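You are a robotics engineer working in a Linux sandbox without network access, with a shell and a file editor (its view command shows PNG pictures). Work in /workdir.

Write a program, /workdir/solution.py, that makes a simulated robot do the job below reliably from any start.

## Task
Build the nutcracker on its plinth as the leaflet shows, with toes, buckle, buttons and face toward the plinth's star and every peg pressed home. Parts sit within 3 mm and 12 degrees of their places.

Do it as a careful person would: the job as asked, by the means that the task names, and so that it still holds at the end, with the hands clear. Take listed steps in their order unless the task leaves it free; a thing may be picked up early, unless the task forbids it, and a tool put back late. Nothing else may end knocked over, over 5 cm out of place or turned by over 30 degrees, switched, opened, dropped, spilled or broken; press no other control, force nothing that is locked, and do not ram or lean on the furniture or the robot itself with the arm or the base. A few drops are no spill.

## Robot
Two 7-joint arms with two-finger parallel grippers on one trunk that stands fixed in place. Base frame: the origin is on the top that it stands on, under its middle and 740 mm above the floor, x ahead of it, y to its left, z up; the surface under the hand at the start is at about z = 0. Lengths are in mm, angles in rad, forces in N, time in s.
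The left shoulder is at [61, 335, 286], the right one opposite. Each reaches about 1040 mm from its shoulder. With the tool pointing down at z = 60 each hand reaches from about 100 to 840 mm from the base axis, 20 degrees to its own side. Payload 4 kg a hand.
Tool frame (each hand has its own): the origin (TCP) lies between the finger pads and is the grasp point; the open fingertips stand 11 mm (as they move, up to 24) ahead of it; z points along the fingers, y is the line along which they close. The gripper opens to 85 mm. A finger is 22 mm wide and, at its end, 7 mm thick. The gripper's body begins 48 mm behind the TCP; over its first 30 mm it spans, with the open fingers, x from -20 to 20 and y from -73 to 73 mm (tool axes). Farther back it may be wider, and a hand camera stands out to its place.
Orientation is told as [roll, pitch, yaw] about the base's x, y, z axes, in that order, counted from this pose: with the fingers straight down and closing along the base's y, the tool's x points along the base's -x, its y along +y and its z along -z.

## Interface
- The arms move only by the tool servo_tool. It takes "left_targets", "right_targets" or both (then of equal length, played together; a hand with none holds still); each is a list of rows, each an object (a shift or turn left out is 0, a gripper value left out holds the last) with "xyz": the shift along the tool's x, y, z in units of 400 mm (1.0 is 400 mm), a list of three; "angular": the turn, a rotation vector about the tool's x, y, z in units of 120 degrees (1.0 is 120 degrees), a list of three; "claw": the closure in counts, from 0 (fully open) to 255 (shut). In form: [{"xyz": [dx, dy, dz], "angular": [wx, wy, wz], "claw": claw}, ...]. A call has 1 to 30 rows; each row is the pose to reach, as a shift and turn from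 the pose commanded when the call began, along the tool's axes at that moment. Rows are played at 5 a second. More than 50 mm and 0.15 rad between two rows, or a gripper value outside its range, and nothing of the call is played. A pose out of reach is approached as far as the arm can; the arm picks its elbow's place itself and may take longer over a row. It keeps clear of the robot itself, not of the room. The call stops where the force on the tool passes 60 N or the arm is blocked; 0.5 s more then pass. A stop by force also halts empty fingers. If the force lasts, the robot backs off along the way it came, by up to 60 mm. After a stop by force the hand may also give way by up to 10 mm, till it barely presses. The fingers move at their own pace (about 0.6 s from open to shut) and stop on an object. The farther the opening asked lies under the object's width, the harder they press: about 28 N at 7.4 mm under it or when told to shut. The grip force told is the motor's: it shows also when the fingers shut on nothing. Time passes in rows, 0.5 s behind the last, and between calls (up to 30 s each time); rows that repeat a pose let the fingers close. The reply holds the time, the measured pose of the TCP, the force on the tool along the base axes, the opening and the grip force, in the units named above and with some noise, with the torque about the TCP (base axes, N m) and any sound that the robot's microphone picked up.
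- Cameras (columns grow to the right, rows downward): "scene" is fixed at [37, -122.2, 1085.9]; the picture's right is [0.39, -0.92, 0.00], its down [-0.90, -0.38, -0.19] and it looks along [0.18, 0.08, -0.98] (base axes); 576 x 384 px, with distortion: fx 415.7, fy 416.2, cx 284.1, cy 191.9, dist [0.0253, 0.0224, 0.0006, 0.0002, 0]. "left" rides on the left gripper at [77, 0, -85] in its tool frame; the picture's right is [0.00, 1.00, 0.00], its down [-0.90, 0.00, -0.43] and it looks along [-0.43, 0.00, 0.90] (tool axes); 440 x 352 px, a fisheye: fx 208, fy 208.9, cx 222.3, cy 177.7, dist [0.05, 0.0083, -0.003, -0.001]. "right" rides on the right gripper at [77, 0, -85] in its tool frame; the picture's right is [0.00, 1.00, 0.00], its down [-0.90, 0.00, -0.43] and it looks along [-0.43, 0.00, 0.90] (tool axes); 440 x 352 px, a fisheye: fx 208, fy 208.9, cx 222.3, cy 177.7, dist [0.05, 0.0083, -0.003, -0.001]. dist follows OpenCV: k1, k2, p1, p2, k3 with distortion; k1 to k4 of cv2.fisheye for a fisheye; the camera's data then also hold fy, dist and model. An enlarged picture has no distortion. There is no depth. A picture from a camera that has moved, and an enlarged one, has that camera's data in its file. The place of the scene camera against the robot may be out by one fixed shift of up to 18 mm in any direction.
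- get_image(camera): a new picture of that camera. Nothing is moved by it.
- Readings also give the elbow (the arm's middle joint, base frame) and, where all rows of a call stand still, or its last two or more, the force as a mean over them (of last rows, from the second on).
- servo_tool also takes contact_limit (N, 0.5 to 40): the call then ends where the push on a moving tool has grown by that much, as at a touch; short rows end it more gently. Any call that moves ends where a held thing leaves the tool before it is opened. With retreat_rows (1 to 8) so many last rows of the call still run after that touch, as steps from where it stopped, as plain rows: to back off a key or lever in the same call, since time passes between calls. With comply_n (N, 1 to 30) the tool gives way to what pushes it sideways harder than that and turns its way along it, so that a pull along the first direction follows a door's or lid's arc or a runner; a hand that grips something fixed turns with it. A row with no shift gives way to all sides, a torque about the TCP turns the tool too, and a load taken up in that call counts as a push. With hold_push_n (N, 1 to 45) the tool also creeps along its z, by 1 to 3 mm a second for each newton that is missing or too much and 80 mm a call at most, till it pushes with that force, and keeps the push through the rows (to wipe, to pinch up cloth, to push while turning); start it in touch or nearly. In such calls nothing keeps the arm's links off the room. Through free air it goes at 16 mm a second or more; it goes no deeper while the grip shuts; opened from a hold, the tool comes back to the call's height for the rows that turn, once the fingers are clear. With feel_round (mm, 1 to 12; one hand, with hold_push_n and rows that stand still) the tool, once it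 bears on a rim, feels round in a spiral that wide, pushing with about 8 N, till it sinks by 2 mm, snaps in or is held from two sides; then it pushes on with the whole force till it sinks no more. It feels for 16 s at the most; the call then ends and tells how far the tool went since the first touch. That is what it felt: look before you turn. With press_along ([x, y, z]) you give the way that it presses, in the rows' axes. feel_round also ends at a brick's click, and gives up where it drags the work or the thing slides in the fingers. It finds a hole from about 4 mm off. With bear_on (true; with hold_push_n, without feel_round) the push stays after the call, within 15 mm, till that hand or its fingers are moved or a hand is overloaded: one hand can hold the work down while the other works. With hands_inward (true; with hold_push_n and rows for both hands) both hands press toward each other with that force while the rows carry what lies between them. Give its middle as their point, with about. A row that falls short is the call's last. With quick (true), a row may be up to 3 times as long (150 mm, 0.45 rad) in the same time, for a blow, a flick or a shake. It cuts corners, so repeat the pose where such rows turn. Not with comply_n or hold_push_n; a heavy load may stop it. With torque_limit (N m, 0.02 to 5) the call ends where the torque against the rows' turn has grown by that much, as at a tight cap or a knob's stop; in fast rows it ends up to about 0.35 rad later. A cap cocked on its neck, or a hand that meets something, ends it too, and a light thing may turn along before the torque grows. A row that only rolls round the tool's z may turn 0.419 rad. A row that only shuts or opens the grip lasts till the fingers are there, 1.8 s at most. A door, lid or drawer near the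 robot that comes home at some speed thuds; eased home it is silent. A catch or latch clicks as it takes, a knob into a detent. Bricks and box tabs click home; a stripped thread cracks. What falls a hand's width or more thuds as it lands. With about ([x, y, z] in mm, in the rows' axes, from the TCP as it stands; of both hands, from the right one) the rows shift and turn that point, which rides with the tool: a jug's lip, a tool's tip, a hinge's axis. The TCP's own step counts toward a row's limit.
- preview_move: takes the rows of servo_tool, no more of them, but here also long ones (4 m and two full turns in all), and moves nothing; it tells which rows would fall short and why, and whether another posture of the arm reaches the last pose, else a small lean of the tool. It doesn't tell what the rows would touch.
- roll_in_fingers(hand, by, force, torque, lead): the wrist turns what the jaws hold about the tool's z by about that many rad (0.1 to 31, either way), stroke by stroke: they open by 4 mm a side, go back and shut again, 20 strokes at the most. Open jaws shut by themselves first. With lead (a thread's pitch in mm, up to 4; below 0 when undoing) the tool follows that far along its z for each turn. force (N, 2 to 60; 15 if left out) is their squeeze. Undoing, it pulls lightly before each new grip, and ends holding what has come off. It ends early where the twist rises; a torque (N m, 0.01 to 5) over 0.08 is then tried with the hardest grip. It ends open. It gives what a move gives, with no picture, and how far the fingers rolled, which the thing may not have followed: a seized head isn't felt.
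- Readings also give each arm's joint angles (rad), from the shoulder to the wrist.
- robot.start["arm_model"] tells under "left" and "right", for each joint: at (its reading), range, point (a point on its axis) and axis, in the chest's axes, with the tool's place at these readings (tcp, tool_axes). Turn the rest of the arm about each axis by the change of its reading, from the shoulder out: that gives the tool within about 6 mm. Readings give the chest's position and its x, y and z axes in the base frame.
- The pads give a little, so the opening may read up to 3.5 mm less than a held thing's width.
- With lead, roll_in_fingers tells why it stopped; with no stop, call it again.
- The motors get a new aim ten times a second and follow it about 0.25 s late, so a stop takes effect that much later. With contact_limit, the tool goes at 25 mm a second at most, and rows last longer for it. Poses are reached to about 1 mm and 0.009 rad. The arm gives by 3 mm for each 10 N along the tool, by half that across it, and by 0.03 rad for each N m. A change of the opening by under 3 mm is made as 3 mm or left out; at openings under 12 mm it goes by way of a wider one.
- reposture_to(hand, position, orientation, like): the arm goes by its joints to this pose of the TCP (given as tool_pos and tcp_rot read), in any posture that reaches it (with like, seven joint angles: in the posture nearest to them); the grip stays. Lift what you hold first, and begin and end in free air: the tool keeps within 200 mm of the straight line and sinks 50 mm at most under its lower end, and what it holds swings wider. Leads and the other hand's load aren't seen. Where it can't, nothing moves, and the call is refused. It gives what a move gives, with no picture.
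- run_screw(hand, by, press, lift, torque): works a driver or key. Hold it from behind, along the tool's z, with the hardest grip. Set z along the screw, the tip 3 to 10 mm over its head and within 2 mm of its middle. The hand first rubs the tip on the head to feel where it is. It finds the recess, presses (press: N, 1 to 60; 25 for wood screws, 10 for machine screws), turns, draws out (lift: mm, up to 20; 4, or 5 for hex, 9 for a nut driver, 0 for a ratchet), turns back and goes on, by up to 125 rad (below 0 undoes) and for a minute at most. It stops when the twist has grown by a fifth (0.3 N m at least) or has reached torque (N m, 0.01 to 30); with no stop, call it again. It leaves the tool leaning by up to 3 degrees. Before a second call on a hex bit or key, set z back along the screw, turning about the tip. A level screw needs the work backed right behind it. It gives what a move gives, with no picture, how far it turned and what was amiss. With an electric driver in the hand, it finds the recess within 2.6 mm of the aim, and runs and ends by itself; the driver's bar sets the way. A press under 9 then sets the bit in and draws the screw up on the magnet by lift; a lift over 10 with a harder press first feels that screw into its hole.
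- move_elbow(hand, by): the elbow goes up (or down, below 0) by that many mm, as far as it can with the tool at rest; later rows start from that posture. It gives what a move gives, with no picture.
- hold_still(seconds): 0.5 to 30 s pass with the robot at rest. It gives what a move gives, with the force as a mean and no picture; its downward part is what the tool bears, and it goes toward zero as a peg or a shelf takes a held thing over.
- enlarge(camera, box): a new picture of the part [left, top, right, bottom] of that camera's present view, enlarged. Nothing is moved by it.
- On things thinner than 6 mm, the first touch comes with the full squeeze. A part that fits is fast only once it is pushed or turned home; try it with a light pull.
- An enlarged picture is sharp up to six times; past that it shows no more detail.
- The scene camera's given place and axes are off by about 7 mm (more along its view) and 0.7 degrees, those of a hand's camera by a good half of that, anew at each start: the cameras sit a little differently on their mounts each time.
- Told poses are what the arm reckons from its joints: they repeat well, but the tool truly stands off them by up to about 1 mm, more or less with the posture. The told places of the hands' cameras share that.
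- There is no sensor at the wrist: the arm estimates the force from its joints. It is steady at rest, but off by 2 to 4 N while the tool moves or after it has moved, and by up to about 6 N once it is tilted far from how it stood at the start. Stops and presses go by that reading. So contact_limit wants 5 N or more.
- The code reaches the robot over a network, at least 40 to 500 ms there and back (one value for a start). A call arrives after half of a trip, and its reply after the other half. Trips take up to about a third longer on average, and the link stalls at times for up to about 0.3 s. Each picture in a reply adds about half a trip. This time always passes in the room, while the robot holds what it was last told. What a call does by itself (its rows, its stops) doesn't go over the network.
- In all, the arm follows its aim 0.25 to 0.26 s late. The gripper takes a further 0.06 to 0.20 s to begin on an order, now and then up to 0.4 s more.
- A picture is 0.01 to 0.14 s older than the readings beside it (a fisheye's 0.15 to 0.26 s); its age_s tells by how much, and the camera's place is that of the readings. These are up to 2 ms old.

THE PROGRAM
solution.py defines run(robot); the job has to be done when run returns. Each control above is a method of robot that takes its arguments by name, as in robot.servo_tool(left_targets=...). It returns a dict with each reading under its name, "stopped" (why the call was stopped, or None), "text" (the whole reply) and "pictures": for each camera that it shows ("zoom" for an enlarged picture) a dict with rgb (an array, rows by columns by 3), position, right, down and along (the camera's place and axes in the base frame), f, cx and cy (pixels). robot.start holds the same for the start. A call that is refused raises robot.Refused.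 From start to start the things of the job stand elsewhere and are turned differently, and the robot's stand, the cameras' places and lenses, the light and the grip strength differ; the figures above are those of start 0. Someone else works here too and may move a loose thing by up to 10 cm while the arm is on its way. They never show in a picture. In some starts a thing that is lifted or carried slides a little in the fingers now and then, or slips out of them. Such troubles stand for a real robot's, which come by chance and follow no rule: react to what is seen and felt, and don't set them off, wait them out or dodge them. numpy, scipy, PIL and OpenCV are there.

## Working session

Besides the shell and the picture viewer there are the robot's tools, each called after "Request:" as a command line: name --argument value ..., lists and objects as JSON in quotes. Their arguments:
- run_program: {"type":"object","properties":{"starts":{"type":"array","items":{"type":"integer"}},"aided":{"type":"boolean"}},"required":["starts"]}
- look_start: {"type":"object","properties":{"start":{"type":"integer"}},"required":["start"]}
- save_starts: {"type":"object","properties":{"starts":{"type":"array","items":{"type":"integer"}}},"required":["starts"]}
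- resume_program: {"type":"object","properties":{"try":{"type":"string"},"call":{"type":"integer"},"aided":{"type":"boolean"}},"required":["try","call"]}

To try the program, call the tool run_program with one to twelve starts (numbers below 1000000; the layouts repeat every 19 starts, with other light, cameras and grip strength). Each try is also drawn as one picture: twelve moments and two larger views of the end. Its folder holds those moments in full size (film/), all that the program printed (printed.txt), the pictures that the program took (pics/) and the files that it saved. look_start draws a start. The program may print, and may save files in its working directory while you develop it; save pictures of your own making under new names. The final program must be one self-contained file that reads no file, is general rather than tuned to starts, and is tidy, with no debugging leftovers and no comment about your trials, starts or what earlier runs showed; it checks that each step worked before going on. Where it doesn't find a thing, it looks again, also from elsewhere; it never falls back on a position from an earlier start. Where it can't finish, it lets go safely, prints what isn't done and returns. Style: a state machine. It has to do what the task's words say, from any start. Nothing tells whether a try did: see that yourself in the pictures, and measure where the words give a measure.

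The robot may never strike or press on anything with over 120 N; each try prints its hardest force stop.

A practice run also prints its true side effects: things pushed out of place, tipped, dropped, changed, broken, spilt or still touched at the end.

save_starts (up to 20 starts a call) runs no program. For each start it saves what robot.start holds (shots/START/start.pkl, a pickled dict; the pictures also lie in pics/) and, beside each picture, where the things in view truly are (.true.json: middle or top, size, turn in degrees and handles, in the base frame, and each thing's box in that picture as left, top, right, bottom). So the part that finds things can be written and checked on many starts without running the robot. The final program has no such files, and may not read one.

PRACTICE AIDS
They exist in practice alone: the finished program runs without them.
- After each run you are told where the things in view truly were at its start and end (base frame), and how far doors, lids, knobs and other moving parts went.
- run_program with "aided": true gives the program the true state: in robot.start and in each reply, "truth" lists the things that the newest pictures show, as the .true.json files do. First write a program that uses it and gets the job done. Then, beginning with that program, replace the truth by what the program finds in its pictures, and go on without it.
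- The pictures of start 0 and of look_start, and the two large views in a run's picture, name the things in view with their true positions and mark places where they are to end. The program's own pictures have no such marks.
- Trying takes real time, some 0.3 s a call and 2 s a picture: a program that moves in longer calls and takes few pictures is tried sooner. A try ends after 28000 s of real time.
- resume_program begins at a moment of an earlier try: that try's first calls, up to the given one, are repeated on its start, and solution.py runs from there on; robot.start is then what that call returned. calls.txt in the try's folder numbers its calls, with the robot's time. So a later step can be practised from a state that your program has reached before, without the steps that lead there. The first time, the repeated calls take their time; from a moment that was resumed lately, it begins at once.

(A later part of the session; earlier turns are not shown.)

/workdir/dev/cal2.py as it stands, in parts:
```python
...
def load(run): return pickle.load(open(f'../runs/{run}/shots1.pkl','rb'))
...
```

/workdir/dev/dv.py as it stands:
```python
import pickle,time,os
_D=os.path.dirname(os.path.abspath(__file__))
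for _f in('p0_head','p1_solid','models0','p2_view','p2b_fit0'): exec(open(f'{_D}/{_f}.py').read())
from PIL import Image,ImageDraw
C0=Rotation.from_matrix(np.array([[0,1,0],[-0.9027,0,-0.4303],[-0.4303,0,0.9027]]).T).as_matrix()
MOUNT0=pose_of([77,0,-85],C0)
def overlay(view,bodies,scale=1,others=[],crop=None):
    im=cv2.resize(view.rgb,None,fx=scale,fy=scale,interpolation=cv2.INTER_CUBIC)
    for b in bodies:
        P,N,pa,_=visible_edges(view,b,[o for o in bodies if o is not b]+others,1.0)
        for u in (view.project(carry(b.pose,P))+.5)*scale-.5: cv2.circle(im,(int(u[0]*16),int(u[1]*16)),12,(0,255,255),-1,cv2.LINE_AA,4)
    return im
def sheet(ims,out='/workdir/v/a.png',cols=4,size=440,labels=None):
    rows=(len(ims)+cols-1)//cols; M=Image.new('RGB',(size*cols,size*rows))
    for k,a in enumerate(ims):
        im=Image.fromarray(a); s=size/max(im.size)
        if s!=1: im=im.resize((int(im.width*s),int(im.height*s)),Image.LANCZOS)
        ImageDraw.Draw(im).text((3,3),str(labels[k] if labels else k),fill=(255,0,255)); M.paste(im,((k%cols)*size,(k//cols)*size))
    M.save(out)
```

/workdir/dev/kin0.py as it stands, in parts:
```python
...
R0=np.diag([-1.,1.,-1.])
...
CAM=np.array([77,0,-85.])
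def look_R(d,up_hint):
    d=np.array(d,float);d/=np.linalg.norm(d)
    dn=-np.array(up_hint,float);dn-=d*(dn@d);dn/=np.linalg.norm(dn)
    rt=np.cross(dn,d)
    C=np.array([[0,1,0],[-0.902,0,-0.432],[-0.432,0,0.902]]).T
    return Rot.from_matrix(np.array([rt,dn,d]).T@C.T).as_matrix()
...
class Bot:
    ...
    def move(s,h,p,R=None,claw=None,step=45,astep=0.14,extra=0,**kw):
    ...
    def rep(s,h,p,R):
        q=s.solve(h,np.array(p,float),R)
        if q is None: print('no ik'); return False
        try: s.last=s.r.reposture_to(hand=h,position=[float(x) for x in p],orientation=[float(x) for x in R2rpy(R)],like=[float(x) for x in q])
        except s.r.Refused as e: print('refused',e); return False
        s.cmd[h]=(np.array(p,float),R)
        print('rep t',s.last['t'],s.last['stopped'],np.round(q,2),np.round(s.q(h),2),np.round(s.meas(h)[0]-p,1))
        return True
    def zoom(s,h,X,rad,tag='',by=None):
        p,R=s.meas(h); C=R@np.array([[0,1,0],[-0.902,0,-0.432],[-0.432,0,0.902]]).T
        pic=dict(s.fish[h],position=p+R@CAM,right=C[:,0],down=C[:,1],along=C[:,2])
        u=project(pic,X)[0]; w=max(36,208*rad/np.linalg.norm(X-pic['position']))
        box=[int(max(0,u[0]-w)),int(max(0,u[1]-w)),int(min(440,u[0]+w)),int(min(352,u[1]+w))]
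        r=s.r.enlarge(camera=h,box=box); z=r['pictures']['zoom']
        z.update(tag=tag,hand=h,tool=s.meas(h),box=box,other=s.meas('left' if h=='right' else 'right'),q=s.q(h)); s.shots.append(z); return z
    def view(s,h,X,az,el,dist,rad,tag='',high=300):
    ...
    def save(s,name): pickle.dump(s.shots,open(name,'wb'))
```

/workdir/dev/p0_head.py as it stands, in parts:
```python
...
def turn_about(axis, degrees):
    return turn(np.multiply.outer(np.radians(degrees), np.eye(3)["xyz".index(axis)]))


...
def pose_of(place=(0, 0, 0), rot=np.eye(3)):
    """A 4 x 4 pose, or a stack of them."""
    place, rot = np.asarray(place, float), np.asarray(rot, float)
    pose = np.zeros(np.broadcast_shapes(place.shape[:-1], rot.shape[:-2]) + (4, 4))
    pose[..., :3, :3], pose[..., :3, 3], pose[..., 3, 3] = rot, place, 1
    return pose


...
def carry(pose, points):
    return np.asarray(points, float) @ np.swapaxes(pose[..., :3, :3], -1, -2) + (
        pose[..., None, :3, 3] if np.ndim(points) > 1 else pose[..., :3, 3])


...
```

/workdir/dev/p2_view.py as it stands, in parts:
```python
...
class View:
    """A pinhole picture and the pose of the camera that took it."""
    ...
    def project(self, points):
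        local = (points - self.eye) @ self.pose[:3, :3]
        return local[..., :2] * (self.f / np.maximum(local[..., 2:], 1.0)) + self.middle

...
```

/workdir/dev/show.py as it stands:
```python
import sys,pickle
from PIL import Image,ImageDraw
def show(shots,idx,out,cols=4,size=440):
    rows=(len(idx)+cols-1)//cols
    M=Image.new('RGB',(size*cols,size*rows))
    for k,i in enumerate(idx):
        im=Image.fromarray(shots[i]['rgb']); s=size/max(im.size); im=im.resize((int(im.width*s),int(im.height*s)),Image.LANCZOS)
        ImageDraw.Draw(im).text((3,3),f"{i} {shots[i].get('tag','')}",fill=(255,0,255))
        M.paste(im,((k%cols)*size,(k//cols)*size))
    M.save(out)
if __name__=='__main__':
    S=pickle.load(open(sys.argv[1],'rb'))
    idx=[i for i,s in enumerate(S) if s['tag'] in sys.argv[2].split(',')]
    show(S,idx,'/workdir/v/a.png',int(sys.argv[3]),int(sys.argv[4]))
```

View /workdir/v/a.png

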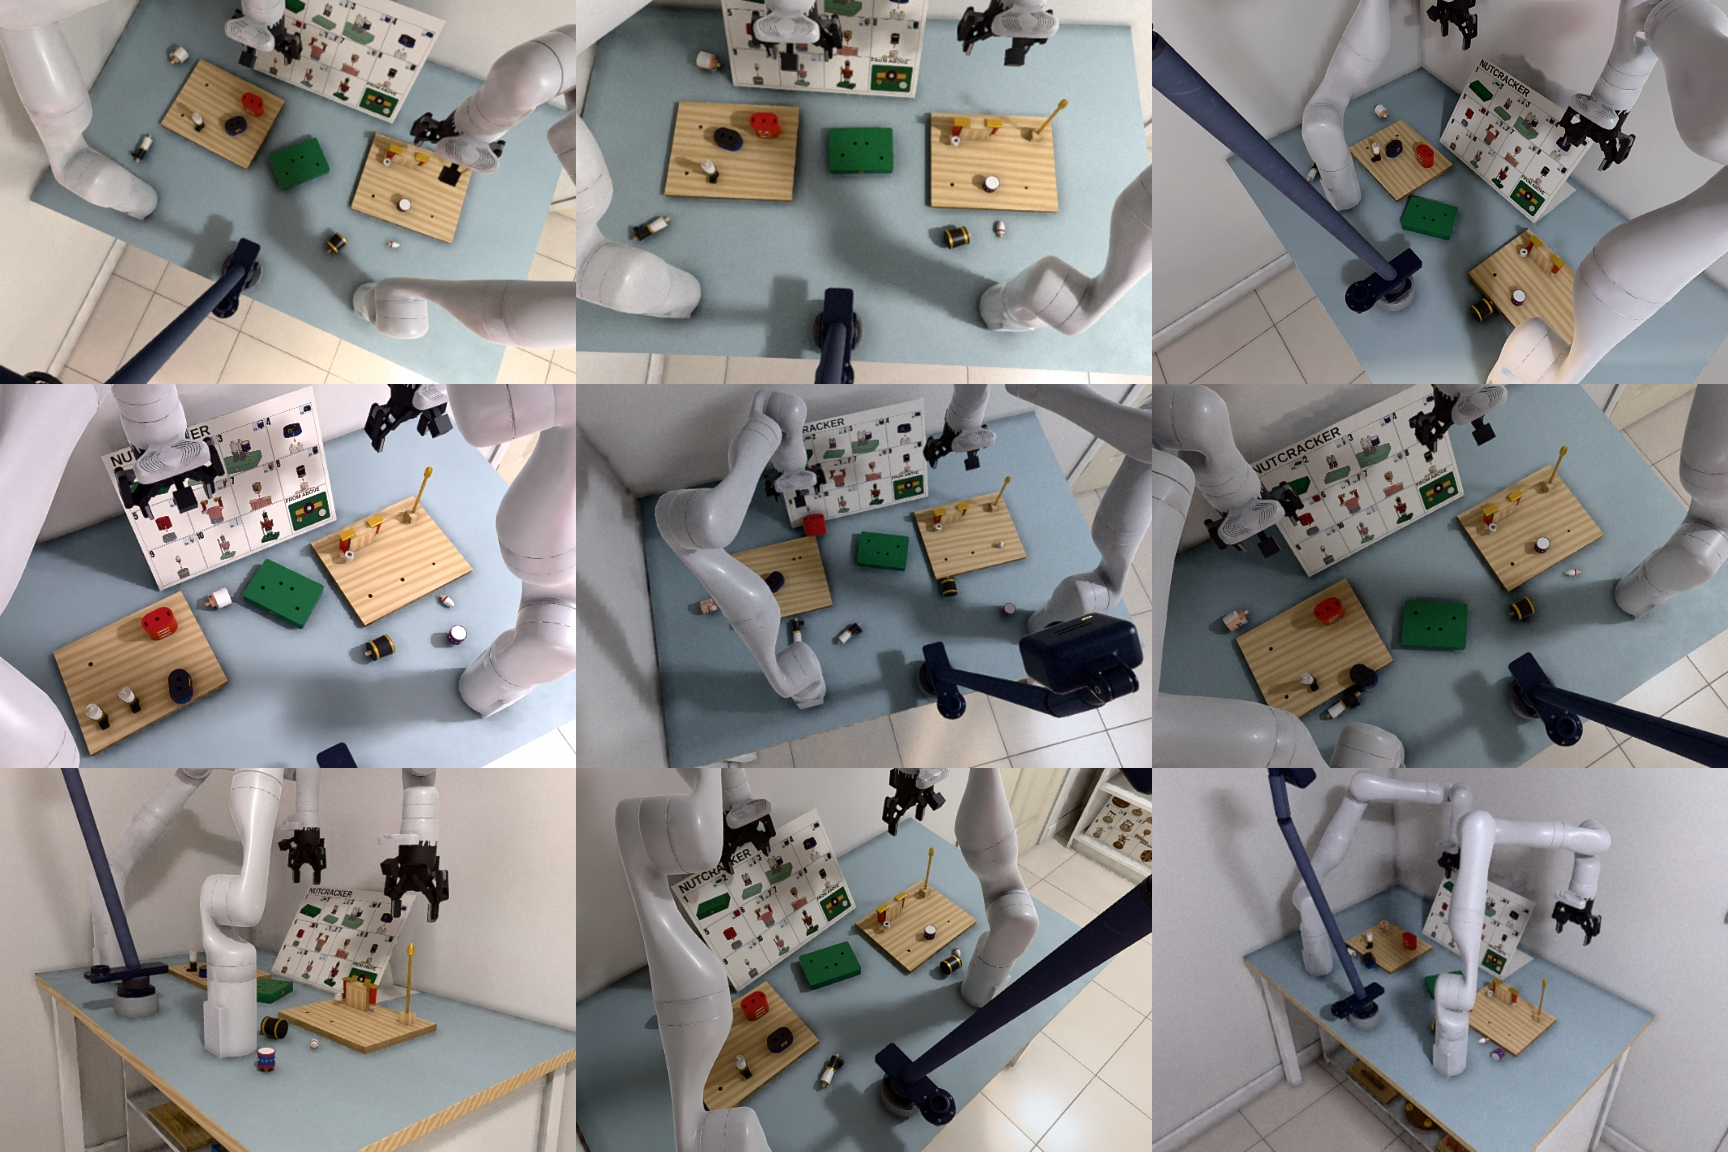

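```bash
cd /workdir; cat runs/008_start15/printed.txt | cut -c1-150 | tail -62; python3 -c "
import pickle,numpy as np
d=pickle.load(open('shots/0/start.pkl','rb'))
print(d.keys())
for h in('left','right'):
  for k,v in d['arm_model'][h].items(): print(h,k,v)
print({k:v for k,v in d['pictures']['left'].items() if k!='rgb'})
for f in('004_start1','006_start15','006_start16','008_start15'):
  S=pickle.load(open(f'runs/{f}/shots1.pkl','rb')); print(f,[(i,s['tag'],s['hand'][0]) for i,s in enumerate(S)])
"
```

```text
  rel [ 0.09 -0.74 15.66] [ 0.41 -0.07  0.92] [[0.83], [1.0]]
  rel [ 0.09 -0.72 15.9 ] [ 0.27 -0.24 -0.1 ] [[0.77], [0.85]]
  rel [ 0.1  -0.68 15.94] [ 0.24 -0.14  0.  ] [[0.84, 0.77], [1.0, 0.85]]
[335.84 -40.89  75.36]
jit [ 0.2 -0.  12.6] [-0.27  0.1   0.  ]
jit [ 0.2  0.1 12.6] [-0.27  0.1   0.  ]
jit [ 0.2  0.1 12.6] [-0.27  0.1   0.  ]
jit [ 0.2  0.1 12.6] [-0.27  0.1   0.  ]
  rel [-0.12 -0.25 12.68] [ 0.51 -0.06  0.66] [[0.86], [1.0]]
  rel [-0.16 -0.3  12.94] [ 0.33 -0.28 -0.07] [[0.78], [0.84]]
  rel [-0.12 -0.2  13.03] [ 0.27 -0.14  0.1 ] [[0.85, 0.78], [1.0, 0.84]]
corr [ 0.2  0.1 12.6] [-0.2 -0.1 13. ]
corr [-0.1 -0.6 12.7] [-0.3 -0.2 13. ]
corr [ 0.3  0.4 12.8] [-0.2  0.4 13. ]
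corr [ 0.3  0.4 12.7] [-0.4  0.1 13. ]
corr [-1.  -0.2 12.7] [-0.7 -0.3 13. ]
STOP stopped in row 6 (left hand): the force on the tool changed by as much as was asked; the commanded pose now lies on the row's line, as far along 
off (0, 0) [ 0.4 -0.   7.4] F=[-0.6, -0.9, 0.0] stopped in row 6 (le
STOP stopped in row 6 (left hand): the force on the tool changed by as much as was asked; the commanded pose now lies on the row's line, as far along 
off (1, 0) [ 0.2 -0.2  7. ] F=[-1.4, 1.5, 1.2] stopped in row 6 (le
off (0, 1) [0.1 0.5 6.9] F=[-1.4, 0.4, 6.6] 
STOP stopped in row 6 (left hand): the force on the tool changed by as much as was asked; the commanded pose now lies on the row's line, as far along 
off (-1.6, 0) [-0.3 -0.   7.1] F=[1.1, 1.0, 1.8] stopped in row 6 (le
STOP stopped in row 6 (left hand): the force on the tool changed by as much as was asked; the commanded pose now lies on the row's line, as far along 
off (0, -1.6) [-0.6 -1.5  9.8] F=[0.1, -0.8, 1.4] stopped in row 6 (le
  rel [ 0.77  1.39 12.56] [0.65 0.1  0.63] [[0.84], [1.0]]
  rel [ 0.53  1.34 12.71] [ 0.62 -0.11 -0.72] [[0.76], [0.85]]
  rel [ 0.68  1.54 12.95] [ 0.49  0.05 -0.64] [[0.86, 0.77], [1.0, 0.85]]
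push 6.0 [-0.1 -0.6  7.5] F=[-0.8, 0.7, 4.7]  []
push 5.0 [-0.  -0.3  7.4] F=[-1.1, -0.2, 5.0]  []
push 4.0 [-0.1 -0.5  6.6] F=[-1.2, 0.1, 5.1]  []
push 3.0 [-0.1 -0.4  5.7] F=[-1.7, -0.7, 6.7]  []
push 2.0 [-0.1 -0.4  5.6] F=[-1.7, -0.6, 6.7]  []
push 1.0 [-0.1 -0.5  5.3] F=[-1.9, -0.1, 9.1]  []
push 0.0 [-0.  -0.5  5. ] F=[-2.0, 0.1, 10.8]  []
push -1.0 [-0.  -0.5  4.5] F=[-2.3, 0.3, 12.9]  []
push -2.0 [ 0.1 -0.4  4.3] F=[-2.7, 1.6, 15.0]  []
push -3.0 [ 0.1 -0.5  4.3] F=[-2.8, 1.9, 15.7]  []
push -4.0 [ 0.2 -0.5  3.9] F=[-2.8, 2.0, 17.1]  []
push -5.0 [-0.1 -0.6  3.2] F=[-2.2, 1.7, 19.3]  []
push -6.0 [ 0.4 -1.5  3. ] F=[-1.7, 1.9, 18.9]  []
push -7.0 [ 0.2 -1.7 -0.2] F=[-2.6, 1.0, 14.5]  ['heard']
push -8.0 [ 0.2 -1.9 -0.9] F=[-3.7, 0.0, 15.4]  []
push -9.0 [ 0.2 -1.9 -0.9] F=[-3.9, 0.3, 16.6]  []
push -10.0 [ 0.2 -1.9 -0.9] F=[-4.4, 0.9, 18.7]  []
push -11.0 [ 0.2 -1.9 -1.2] F=[-4.6, 1.2, 20.2]  []
push -12.0 [ 0.5 -1.6 -2.2] F=[-3.2, 0.5, 22.0]  []
push -13.0 [ 0.3 -1.9 -3.6] F=[-4.1, 1.9, 21.7]  []
push -14.0 [ 0.4 -1.7 -4.6] F=[-3.9, 1.5, 22.0]  []
push -15.0 [ 0.4 -1.7 -4.7] F=[-4.0, 1.6, 21.9]  []
   truth [('plinth', [347.0, -26.0, 12.0], -169.0, 0), ('booted leg', [174.0, 147.0, 10.0], 150.0, 89), ('booted leg', [335.0, -36.0, 55.0], -170.0, 1
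pull [ 0.4 -1.7 -4.7] F=[-3.3, 0.8, 18.2] 
pull [ 0.4 -1.6 -4.7] F=[-2.0, -1.3, 9.9] 
pull [ 0.4 -1.6 -4.7] F=[-1.0, -2.8, 3.8] 
pull [-0.5  0.7 -4.7] F=[-0.2, -0.6, -3.5] 
pull [ 0.1  0.5 -1.8] F=[0.3, -0.2, -6.4] 
pull [-0.3  0.4  1.4] F=[0.1, 0.7, -4.8] 
pull [-0.4  0.2  3.4] F=[-1.0, 0.6, -6.3] 
pull [-0.5 -0.2  6.8] F=[-0.9, -0.3, -5.7] 
pull [ 0.3 -0.2 12.1] F=[0.0, -0.7, -4.8] 
pull [-0.  -0.1 14.7] F=[-0.7, -0.9, -5.3] 
   truth [('plinth', [346.0, -25.0, 30.0], -170.0, 4), ('booted leg', [174.0, 147.0, 10.0], 150.0, 89), ('booted leg', [335.0, -34.0, 75.0], -170.0, 1
dict_keys(['stopped', 'text', 't', 'left_tool_pos', 'left_tcp_rot', 'left_force', 'left_wrist_torque', 'left_grip_width', 'left_gripper_force', 'left_joint angles', 'left_elbow', 'right_tool_pos', 'right_tcp_rot', 'right_force', 'right_wrist_torque', 'right_grip_width', 'right_gripper_force', 'right_joint angles', 'right_elbow', 'chest position', 'chest axes', 'pictures', 'arm_model'])
left at [0.13509, 0.39636, -0.55152, 1.49208, 0.21101, 1.31161, 2.43491]
left range [[-3.05433, 3.05433], [-2.19911, 2.19911], [-3.05433, 3.05433], [0.03491, 2.53073], [-3.05433, 3.05433], [-2.04204, 2.04204], [-3.05433, 3.05433]]
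left point [[60.0, 330.0, -128.3], [60.7, 335.3, 0.0], [142.1, 330.7, 194.1], [218.8, 314.8, 389.5], [368.4, 179.1, 337.5], [446.2, 112.6, 310.5], [446.3, 112.3, 143.0]]
left axis [[0.0, 0.0, -1.0], [0.1347, 0.9909, 0.0], [0.3826, -0.052, 0.9225], [0.5936, 0.7789, -0.2023], [0.7359, -0.6271, -0.2553], [0.6487, 0.7611, 0.0002], [0.001, -0.0005, -1.0]]
left slides [False, False, False, False, False, False, False]
left tcp [446.4, 112.3, 1.0]
left tool_axes [[-1.0, -0.0008, -0.001], [-0.0008, 1.0, -0.0005], [0.001, -0.0005, -1.0]]
right at [1.98112, -0.55571, 1.18473, 1.775, 0.51051, 1.59296, 2.29773]
right range [[-3.05433, 3.05433], [-2.19911, 2.19911], [-3.05433, 3.05433], [0.03491, 2.53073], [-3.05433, 3.05433], [-2.04204, 2.04204], [-3.05433, 3.05433]]
right point [[60.0, -330.0, -128.3], [64.9, -327.9, 0.0], [115.0, -427.1, 178.8], [155.1, -525.2, 360.6], [289.3, -365.8, 368.4], [359.6, -286.6, 370.7], [359.4, -286.4, 203.3]]
right axis [[0.0, 0.0, 1.0], [-0.917, -0.3989, 0.0], [-0.2104, 0.4838, -0.8495], [-0.6593, 0.5714, 0.4887], [-0.6642, -0.7472, -0.0223], [-0.7474, 0.6644, 0.0001], [0.0, -0.0002, 1.0]]
right slides [False, False, False, False, False, False, False]
right tcp [359.4, -286.4, 61.2]
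right tool_axes [[-1.0, -0.0003, 0.0], [-0.0003, 1.0, 0.0002], [0.0, 0.0002, -1.0]]
{'position': array([368.6, 112.6, 372. ]), 'right': array([-1.0e-04,  1.0e+00, -1.8e-03]), 'down': array([9.017e-01, 8.000e-04, 4.324e-01]), 'along': array([ 0.4324, -0.0016, -0.9017]), 'f': 208.0, 'cx': 222.3, 'cy': 177.7, 'fy': 208.9, 'dist': array([ 0.05  ,  0.0083, -0.003 , -0.001 ]), 'model': 'fisheye', 'age_s': 0.206}
004_start1 [(0, 'plinth', 'l'), (1, 'plinth', 'l'), (2, 'plinth', 'l'), (3, 'plinth', 'l'), (4, 'plinth', 'l'), (5, 'plinth', 'l'), (6, 'coat', 'l'), (7, 'waist', 'l'), (8, 'leg', 'l'), (9, 'coat', 'l'), (10, 'waist', 'l'), (11, 'leg', 'l'), (12, 'coat', 'l'), (13, 'waist', 'l'), (14, 'leg', 'l'), (15, 'coat', 'l'), (16, 'waist', 'l'), (17, 'leg', 'l'), (18, 'coat', 'l'), (19, 'waist', 'l'), (20, 'leg', 'l'), (21, 'coat', 'l'), (22, 'waist', 'l'), (23, 'leg', 'l'), (24, 'leglying', 'l'), (25, 'leglying', 'l'), (26, 'head', 'l'), (27, 'head', 'l'), (28, 'head', 'l'), (29, 'bent', 'r'), (30, 'straight', 'r'), (31, 'drum', 'r'), (32, 'staff', 'r'), (33, 'bent', 'r'), (34, 'straight', 'r'), (35, 'drum', 'r'), (36, 'staff', 'r'), (37, 'bent', 'r'), (38, 'straight', 'r'), (39, 'drum', 'r'), (40, 'staff', 'r'), (41, 'bent', 'r'), (42, 'straight', 'r'), (43, 'drum', 'r'), (44, 'staff', 'r'), (45, 'bent', 'r'), (46, 'straight', 'r'), (47, 'drum', 'r'), (48, 'staff', 'r'), (49, 'hat', 'r'), (50, 'plume', 'r'), (51, 'hat', 'r'), (52, 'plume', 'r'), (53, 'hat', 'r'), (54, 'plume', 'r')]
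006_start15 [(0, 'plinth', 'l'), (1, 'plinth', 'l'), (2, 'plinth', 'l'), (3, 'plinth', 'l'), (4, 'plinth', 'l'), (5, 'plinth', 'l'), (6, 'plinth', 'r'), (7, 'plinth', 'r'), (8, 'plinth', 'r'), (9, 'plinth', 'r'), (10, 'plinth', 'r'), (11, 'plinth', 'r'), (12, 'leg own', 'l'), (13, 'leg', 'r'), (14, 'leg', 'r'), (15, 'leg', 'r'), (16, 'leg', 'r'), (17, 'leg', 'r'), (18, 'belted waist own', 'l'), (19, 'belted waist', 'r'), (20, 'belted waist', 'r'), (21, 'belted waist', 'r'), (22, 'belted waist', 'r'), (23, 'belted waist', 'r'), (24, 'bearded head own', 'l'), (25, 'bearded head', 'r'), (26, 'bearded head', 'r'), (27, 'bearded head', 'r'), (28, 'bearded head', 'r'), (29, 'bearded head', 'r'), (30, 'tall hat own', 'r'), (31, 'tall hat', 'l'), (32, 'tall hat', 'l'), (33, 'tall hat', 'l'), (34, 'tall hat', 'l'), (35, 'tall hat', 'l'), (36, 'toy drum own', 'r'), (37, 'toy drum', 'l'), (38, 'toy drum', 'l'), (39, 'toy drum', 'l'), (40, 'toy drum', 'l'), (41, 'toy drum', 'l'), (42, 'straight arm own', 'r'), (43, 'straight arm', 'l'), (44, 'straight arm', 'l'), (45, 'straight arm', 'l'), (46, 'straight arm', 'l'), (47, 'straight arm', 'l'), (48, 'bent arm own', 'r'), (49, 'bent arm', 'l'), (50, 'bent arm', 'l'), (51, 'bent arm', 'l'), (52, 'bent arm', 'l'), (53, 'bent arm', 'l'), (54, 'long staff own', 'r'), (55, 'long staff', 'l'), (56, 'long staff', 'l'), (57, 'long staff', 'l'), (58, 'long staff', 'l'), (59, 'long staff', 'l'), (60, 'long staff', 'l')]
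006_start16 [(0, 'plinth', 'l'), (1, 'plinth', 'l'), (2, 'plinth', 'l'), (3, 'plinth', 'l'), (4, 'plinth', 'l'), (5, 'plinth', 'l'), (6, 'plinth', 'r'), (7, 'plinth', 'r'), (8, 'plinth', 'r'), (9, 'plinth', 'r'), (10, 'plinth', 'r'), (11, 'plinth', 'r'), (12, 'buttoned coat own', 'l'), (13, 'buttoned coat', 'r'), (14, 'buttoned coat', 'r'), (15, 'buttoned coat', 'r'), (16, 'buttoned coat', 'r'), (17, 'buttoned coat', 'r'), (18, 'bearded head own', 'l'), (19, 'bearded head', 'r'), (20, 'bearded head', 'r'), (21, 'bearded head', 'r'), (22, 'bearded head', 'r'), (23, 'bearded head', 'r'), (24, 'hat plume own', 'r'), (25, 'hat plume', 'l'), (26, 'hat plume', 'l'), (27, 'hat plume', 'l'), (28, 'hat plume', 'l'), (29, 'hat plume', 'l')]
008_start15 [(0, '', 'l'), (1, '', 'r'), (2, '', 'l'), (3, '', 'r'), (4, '', 'l'), (5, '', 'r')]
```

```bash
cd /workdir; cat > dev/exp2.py <<'EOF'
def run(robot):
    b=Bot(robot); h='left'; o='right'
    def look(o,X,az,el,dist,up=-1):
        az,el=np.radians([az,el]); d=-np.array([np.cos(az)*np.cos(el),np.sin(az)*np.cos(el),np.sin(el)])
        for u in (up,-up):
            R=look_R(d,[0,0,u]); 
            if b.rep(o,np.array(X)-d*dist-R@CAM,R): return True
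    for yaw in (90,180):
        b.rep(h,[400,150,330],turn_about('z',yaw)@R0)
        if yaw==90: look(o,[400,150,430],-90,0,400)
        for claw in (0,140,255):
            b.move(h,b.cmd[h][0],claw=claw,extra=4)
            z=b.zoom(o,np.array([400,150,430.]),170,'hand'); z['w']=b.last['left_grip_width']
    b.move(h,b.cmd[h][0],claw=0,extra=4)
    b.rep(h,[400,330,400],turn_about('z',180)@R0)
    for az,el in((0,50),(-50,40)):
        if look(o,[0,0,60],az,el,450,1): b.zoom(o,np.array([0,0,60.]),200,'pole'); b.zoom(o,np.array([60,330,200.]),260,'base')
    if look(o,[627,-100,130],-95,25,450,1): b.zoom(o,np.array([627,-100,130.]),200,'leaflet')
    if look(o,[435,-320,60],-160,45,380,1): b.zoom(o,np.array([435,-320,60.]),140,'rack')
    if look(o,[435,-320,60],110,45,380,1): b.zoom(o,np.array([435,-320,60.]),140,'rack')
    if look(o,[435,-320,60],20,55,380,1): b.zoom(o,np.array([435,-320,60.]),140,'rack')
    if look(o,[627,59,130],-165,35,450,1): b.zoom(o,np.array([627,59,130.]),260,'leaflet');b.zoom(o,np.array([580,-50,70.]),120,'leaflet')
    b.save('shots1.pkl')
EOF
cat dev/kin0.py dev/p0_head.py dev/exp2.py > solution.py
```

```text
(no output)
```

Request:
run_program --starts '[1]' --aided true

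```text
start 1: the program ran to its end; ended at 98 s after 34 calls; force stops 0; side effects: none; picture: runs/009_start1/film.png
truly, at the start (base frame, mm): plinth middle [386.0, -29.0, 12.0], turned -87.0 degrees; belted waist middle [394.0, 262.0, 28.0], turned 75.0 degrees; bent arm middle [422.0, -241.0, 54.0], turned -90.0 degrees; straight arm middle [435.0, -308.0, 49.0], turned -90.0 degrees; long staff middle [435.0, -415.0, 96.0], turned -90.0 degrees; booted leg middle [195.0, 405.0, 10.0], turned 44.0 degrees; booted leg middle [309.0, 285.0, 46.0], turned -90.0 degrees; buttoned coat middle [425.0, 181.0, 34.0], turned -90.0 degrees; bearded head middle [588.0, 329.0, 17.0], turned 165.0 degrees; tall hat middle [199.0, -241.0, 20.0], turned -164.0 degrees; hat plume middle [222.0, -333.0, 8.0], turned -82.0 degrees; toy drum middle [315.0, -310.0, 23.0], turned -90.0 degrees; nutcracker leaflet middle [627.0, 59.0, 133.0], turned -91.0 degrees; head board middle [375.0, -320.0, 37.0], turned -90.0 degrees; body board middle [375.0, 250.0, 8.0], turned -90.0 degrees
truly, at the end (base frame, mm): plinth middle [386.0, -29.0, 12.0], turned -87.0 degrees; belted waist middle [394.0, 262.0, 28.0], turned 75.0 degrees; bent arm middle [422.0, -241.0, 54.0], turned -90.0 degrees; straight arm middle [435.0, -308.0, 49.0], turned -90.0 degrees; long staff middle [435.0, -415.0, 96.0], turned -90.0 degrees; booted leg middle [195.0, 405.0, 10.0], turned 44.0 degrees; booted leg middle [309.0, 285.0, 46.0], turned -90.0 degrees; buttoned coat middle [425.0, 181.0, 34.0], turned -90.0 degrees; bearded head middle [588.0, 329.0, 17.0], turned 165.0 degrees; tall hat middle [199.0, -241.0, 20.0], turned -164.0 degrees; hat plume middle [222.0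, -333.0, 8.0], turned -82.0 degrees; toy drum middle [315.0, -310.0, 23.0], turned -90.0 degrees; nutcracker leaflet middle [627.0, 59.0, 133.0], turned -91.0 degrees; body board middle [375.0, 250.0, 8.0], turned -90.0 degrees
rep t 4.8 None [ 0.17  0.21 -0.39  1.57  0.08  1.38  1.  ] [ 0.21  0.2  -0.34  1.58  0.07  1.38  1.02] [ 0.3  0.3 -0.7]
rep t 14.1 None [-0.76  0.17 -0.59  1.77  2.14 -1.55  1.94] [-0.74  0.17 -0.56  1.77  2.13 -1.55  1.94] [0.2 0.4 0.1]
rep t 25.4 None [ 0.2   0.2  -0.35  1.57  0.07  1.38 -0.56] [ 0.22  0.2  -0.32  1.57  0.06  1.38 -0.54] [ 0.3 -0.1  0. ]
rep t 36.6 None [-0.28  0.07 -0.3   1.49  0.02  1.58 -0.02] [-0.2   0.07 -0.2   1.49  0.01  1.58 -0.01] [0.  0.8 0.2]
rep t 44.9 None [ 0.52  0.8  -0.17  1.3   2.57 -1.98 -0.67] [ 0.52  0.8  -0.18  1.3   2.58 -1.98 -0.67] [-0.3 -0.1 -0.1]
rep t 48.3 None [-0.27  0.61  0.12  2.23  2.63 -1.62 -0.09] [-0.27  0.61  0.12  2.23  2.63 -1.61 -0.09] [-0.1 -0.2 -0.2]
rep t 52.5 None [-0.7   1.23 -0.08  0.98  1.99 -1.99 -0.87] [-0.69  1.23 -0.07  0.98  1.98 -2.   -0.87] [-0.2  0.2 -0.4]
no ik
rep t 59.1 None [-0.65 -0.36 -0.03  2.3   2.8  -1.03  1.12] [-0.65 -0.36 -0.02  2.3   2.8  -1.03  1.12] [0.  0.2 0.1]
rep t 77.1 None [ 0.95  0.89 -0.39  1.55 -2.3  -1.96  0.3 ] [ 0.96  0.89 -0.38  1.55 -2.3  -1.95  0.31] [0.3 0.1 0.1]
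no ik
rep t 91.0 None [ 0.22  0.59  0.18  1.08 -0.05  1.64  0.29] [ 0.2   0.59  0.16  1.08 -0.04  1.63  0.28] [-0.5  0.1 -0.2]
no ik
rep t 97.4 None [ 0.99  0.06 -0.04  1.78  0.43  0.96  2.19] [ 0.88  0.07 -0.16  1.78  0.44  0.96  2.17] [-0.5  0.6  0. ]
```

```bash
cd /workdir; python3 dev/show.py runs/009_start1/shots1.pkl hand,pole,base,leaflet,rack 4 440
```

```text
(no output)
```

View /workdir/v/a.png

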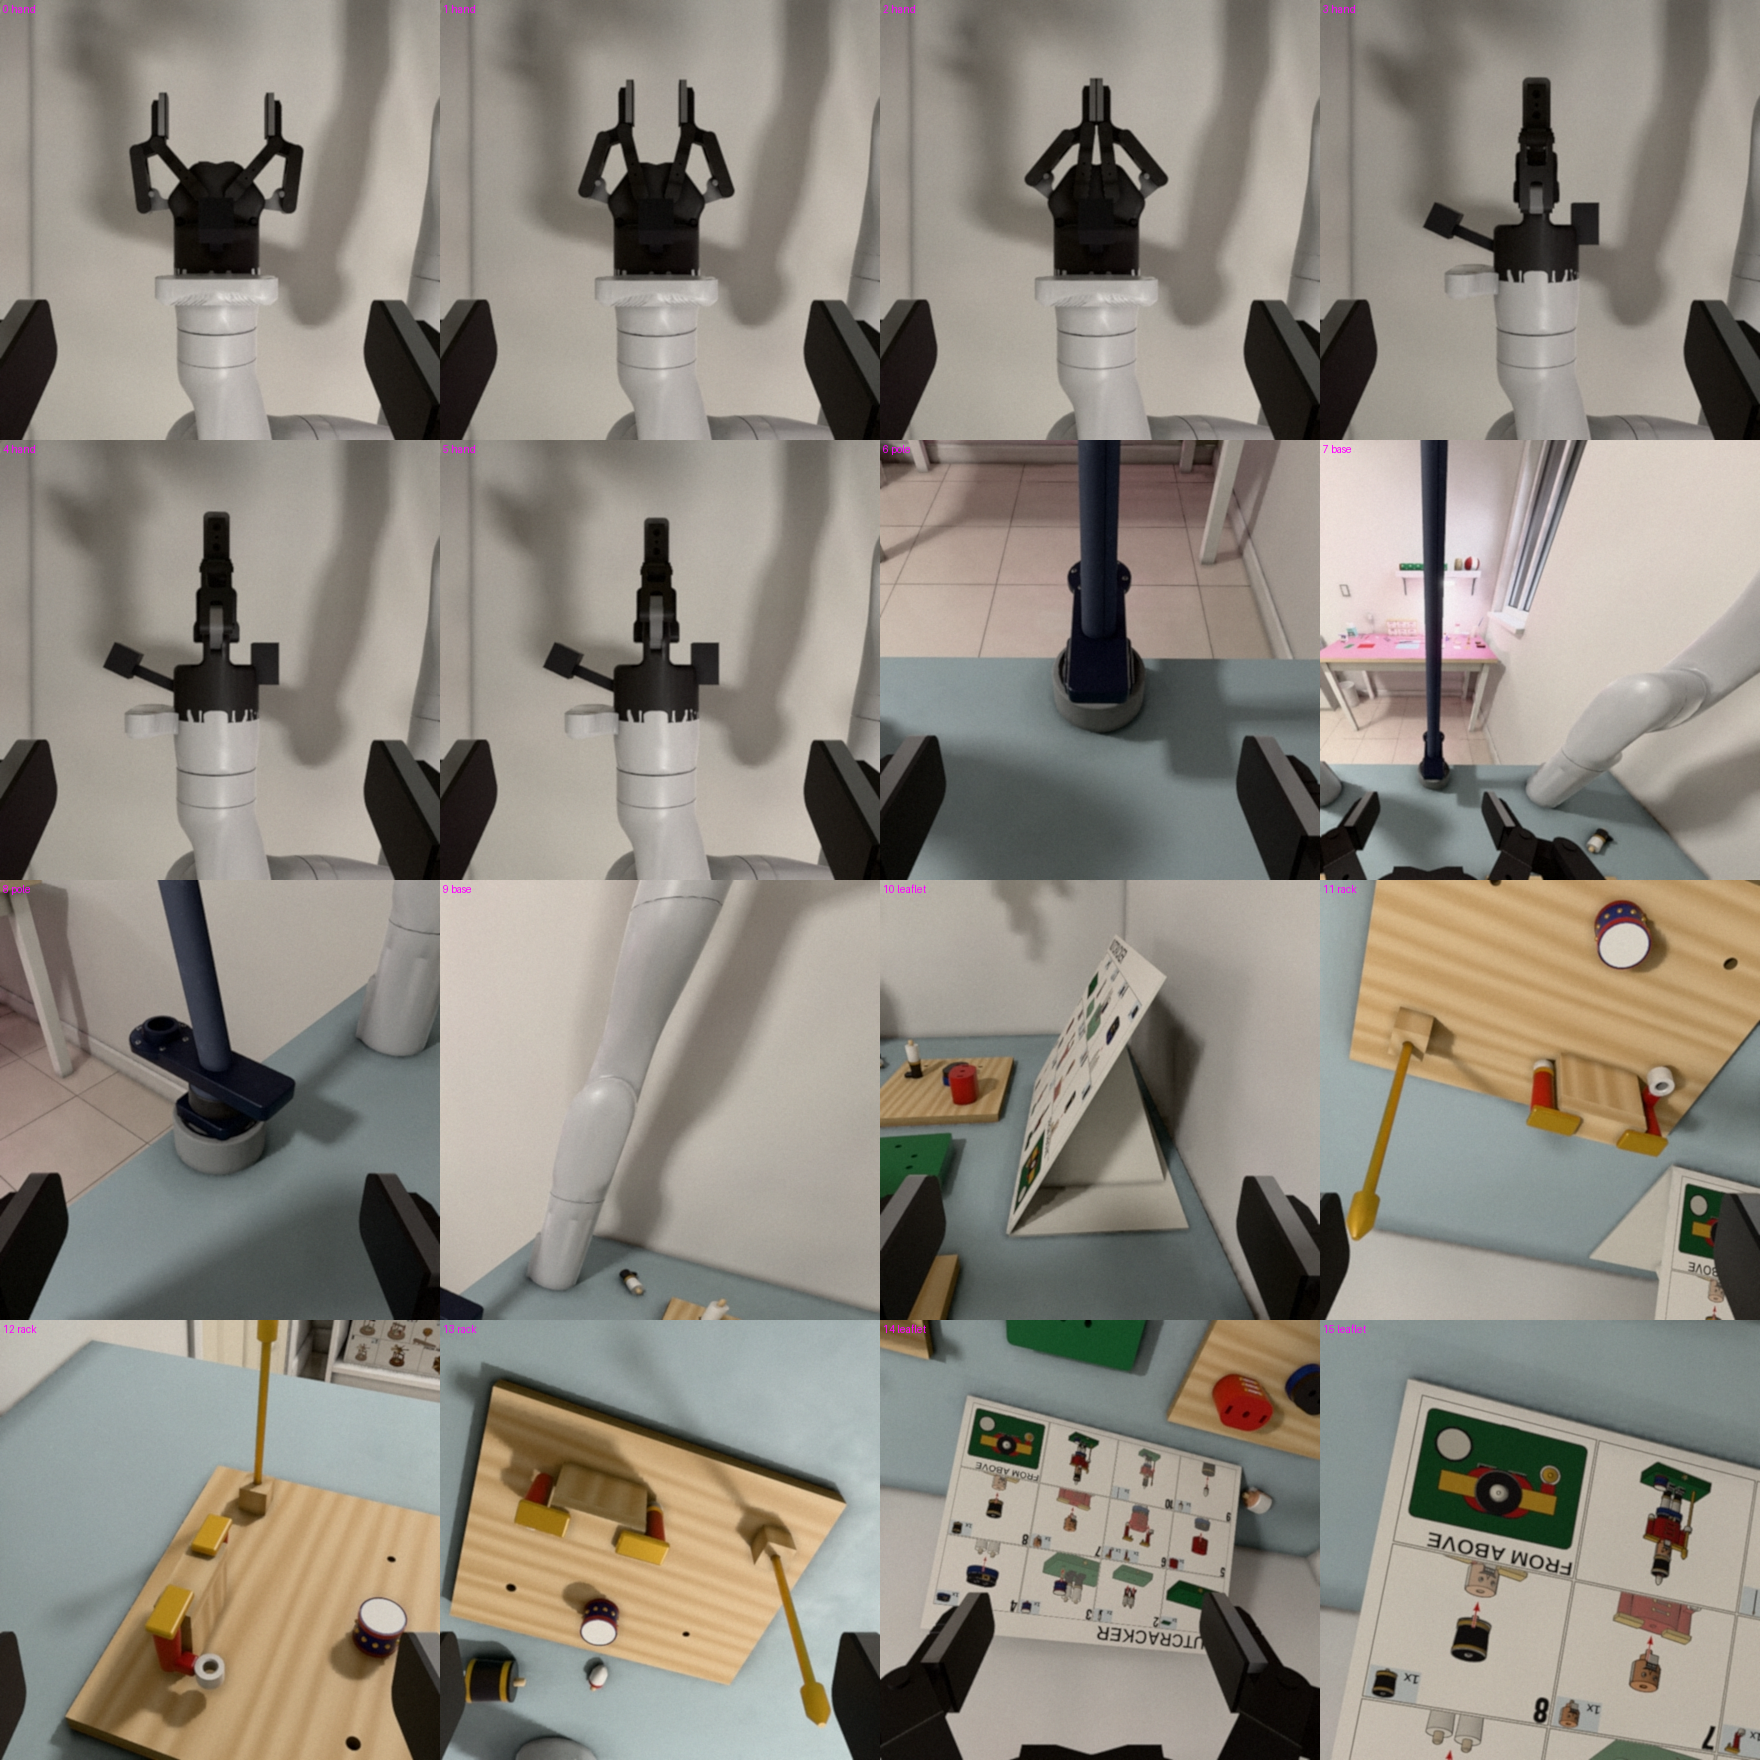

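```bash
cd /workdir/dev; sed -i "s/'p1_solid','models0'/'p1_solid','p1b_parts'/" dv.py; cat >> dv.py <<'EOF'
def rectify(view,origin,ax,ay,xr,yr,s=2.0,grid=20):
    X,Y=np.meshgrid(np.arange(xr[0],xr[1],1/s),np.arange(yr[1],yr[0],-1/s))
    u=view.project(np.array(origin)+X[...,None]*np.array(ax)+Y[...,None]*np.array(ay)).astype(np.float32)
    im=cv2.remap(view.rgb,u[...,0],u[...,1],cv2.INTER_CUBIC); im=(255*(im/255.)**.7).astype(np.uint8); o=im.copy()
    for x in range(int(np.ceil(xr[0]/grid))*grid,xr[1],grid): cv2.line(o,(int((x-xr[0])*s),0),(int((x-xr[0])*s),9999),(0,255,255),1); cv2.putText(im,str(x),(int((x-xr[0])*s)-8,25),0,.33,(255,0,0))
    for y in range(int(np.ceil(yr[0]/grid))*grid,yr[1],grid): cv2.line(o,(0,int((yr[1]-y)*s)),(9999,int((yr[1]-y)*s)),(0,255,255),1); cv2.putText(im,str(y),(0,int((yr[1]-y)*s)+3),0,.33,(255,0,0))
    return cv2.addWeighted(im,.75,o,.25,0)
EOF
cat > t.py <<'EOF'
exec(open('dv.py').read())
S=pickle.load(open('../runs/009_start1/shots1.pkl','rb'))
V=[View(z,pose_of(*z['tool'])@MOUNT0) for z in S]
ims=[]
for i in(0,1,2,4):
    p,R=S[i]['other']; print(S[i]['w'])
    ims.append(rectify(V[i],p,R[:,1] if i<3 else R[:,0],R[:,2],(-130,130),(-240,40),2.2))
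ims.append(rectify(V[8],[0,0,0],[1,0,0],[0,0,1],(-150,150),(-30,290),2))
ims.append(rectify(V[6],[0,0,100],[1,0,0],[0,1,0],(-150,150),(-150,150),2))
ims.append(rectify(V[10],[627,-151,0],[1,0,0],[0,0,1],(-150,150),(-20,290),2))
H=pose_of([375,-320,0],turn_about('z',-90))
ims.append(rectify(V[11],carry(H,[0,54,0]),H[:3,0],[0,0,1],(-110,130),(-20,200),2.5,10))
ims.append(rectify(V[12],carry(H,[0,0,73]),H[:3,0],H[:3,1],(-110,10),(0,120),5,10))
sheet(ims,cols=3,size=620)
EOF
python3 t.py
```

```text
85.1
38.7
0.0
38.7
```

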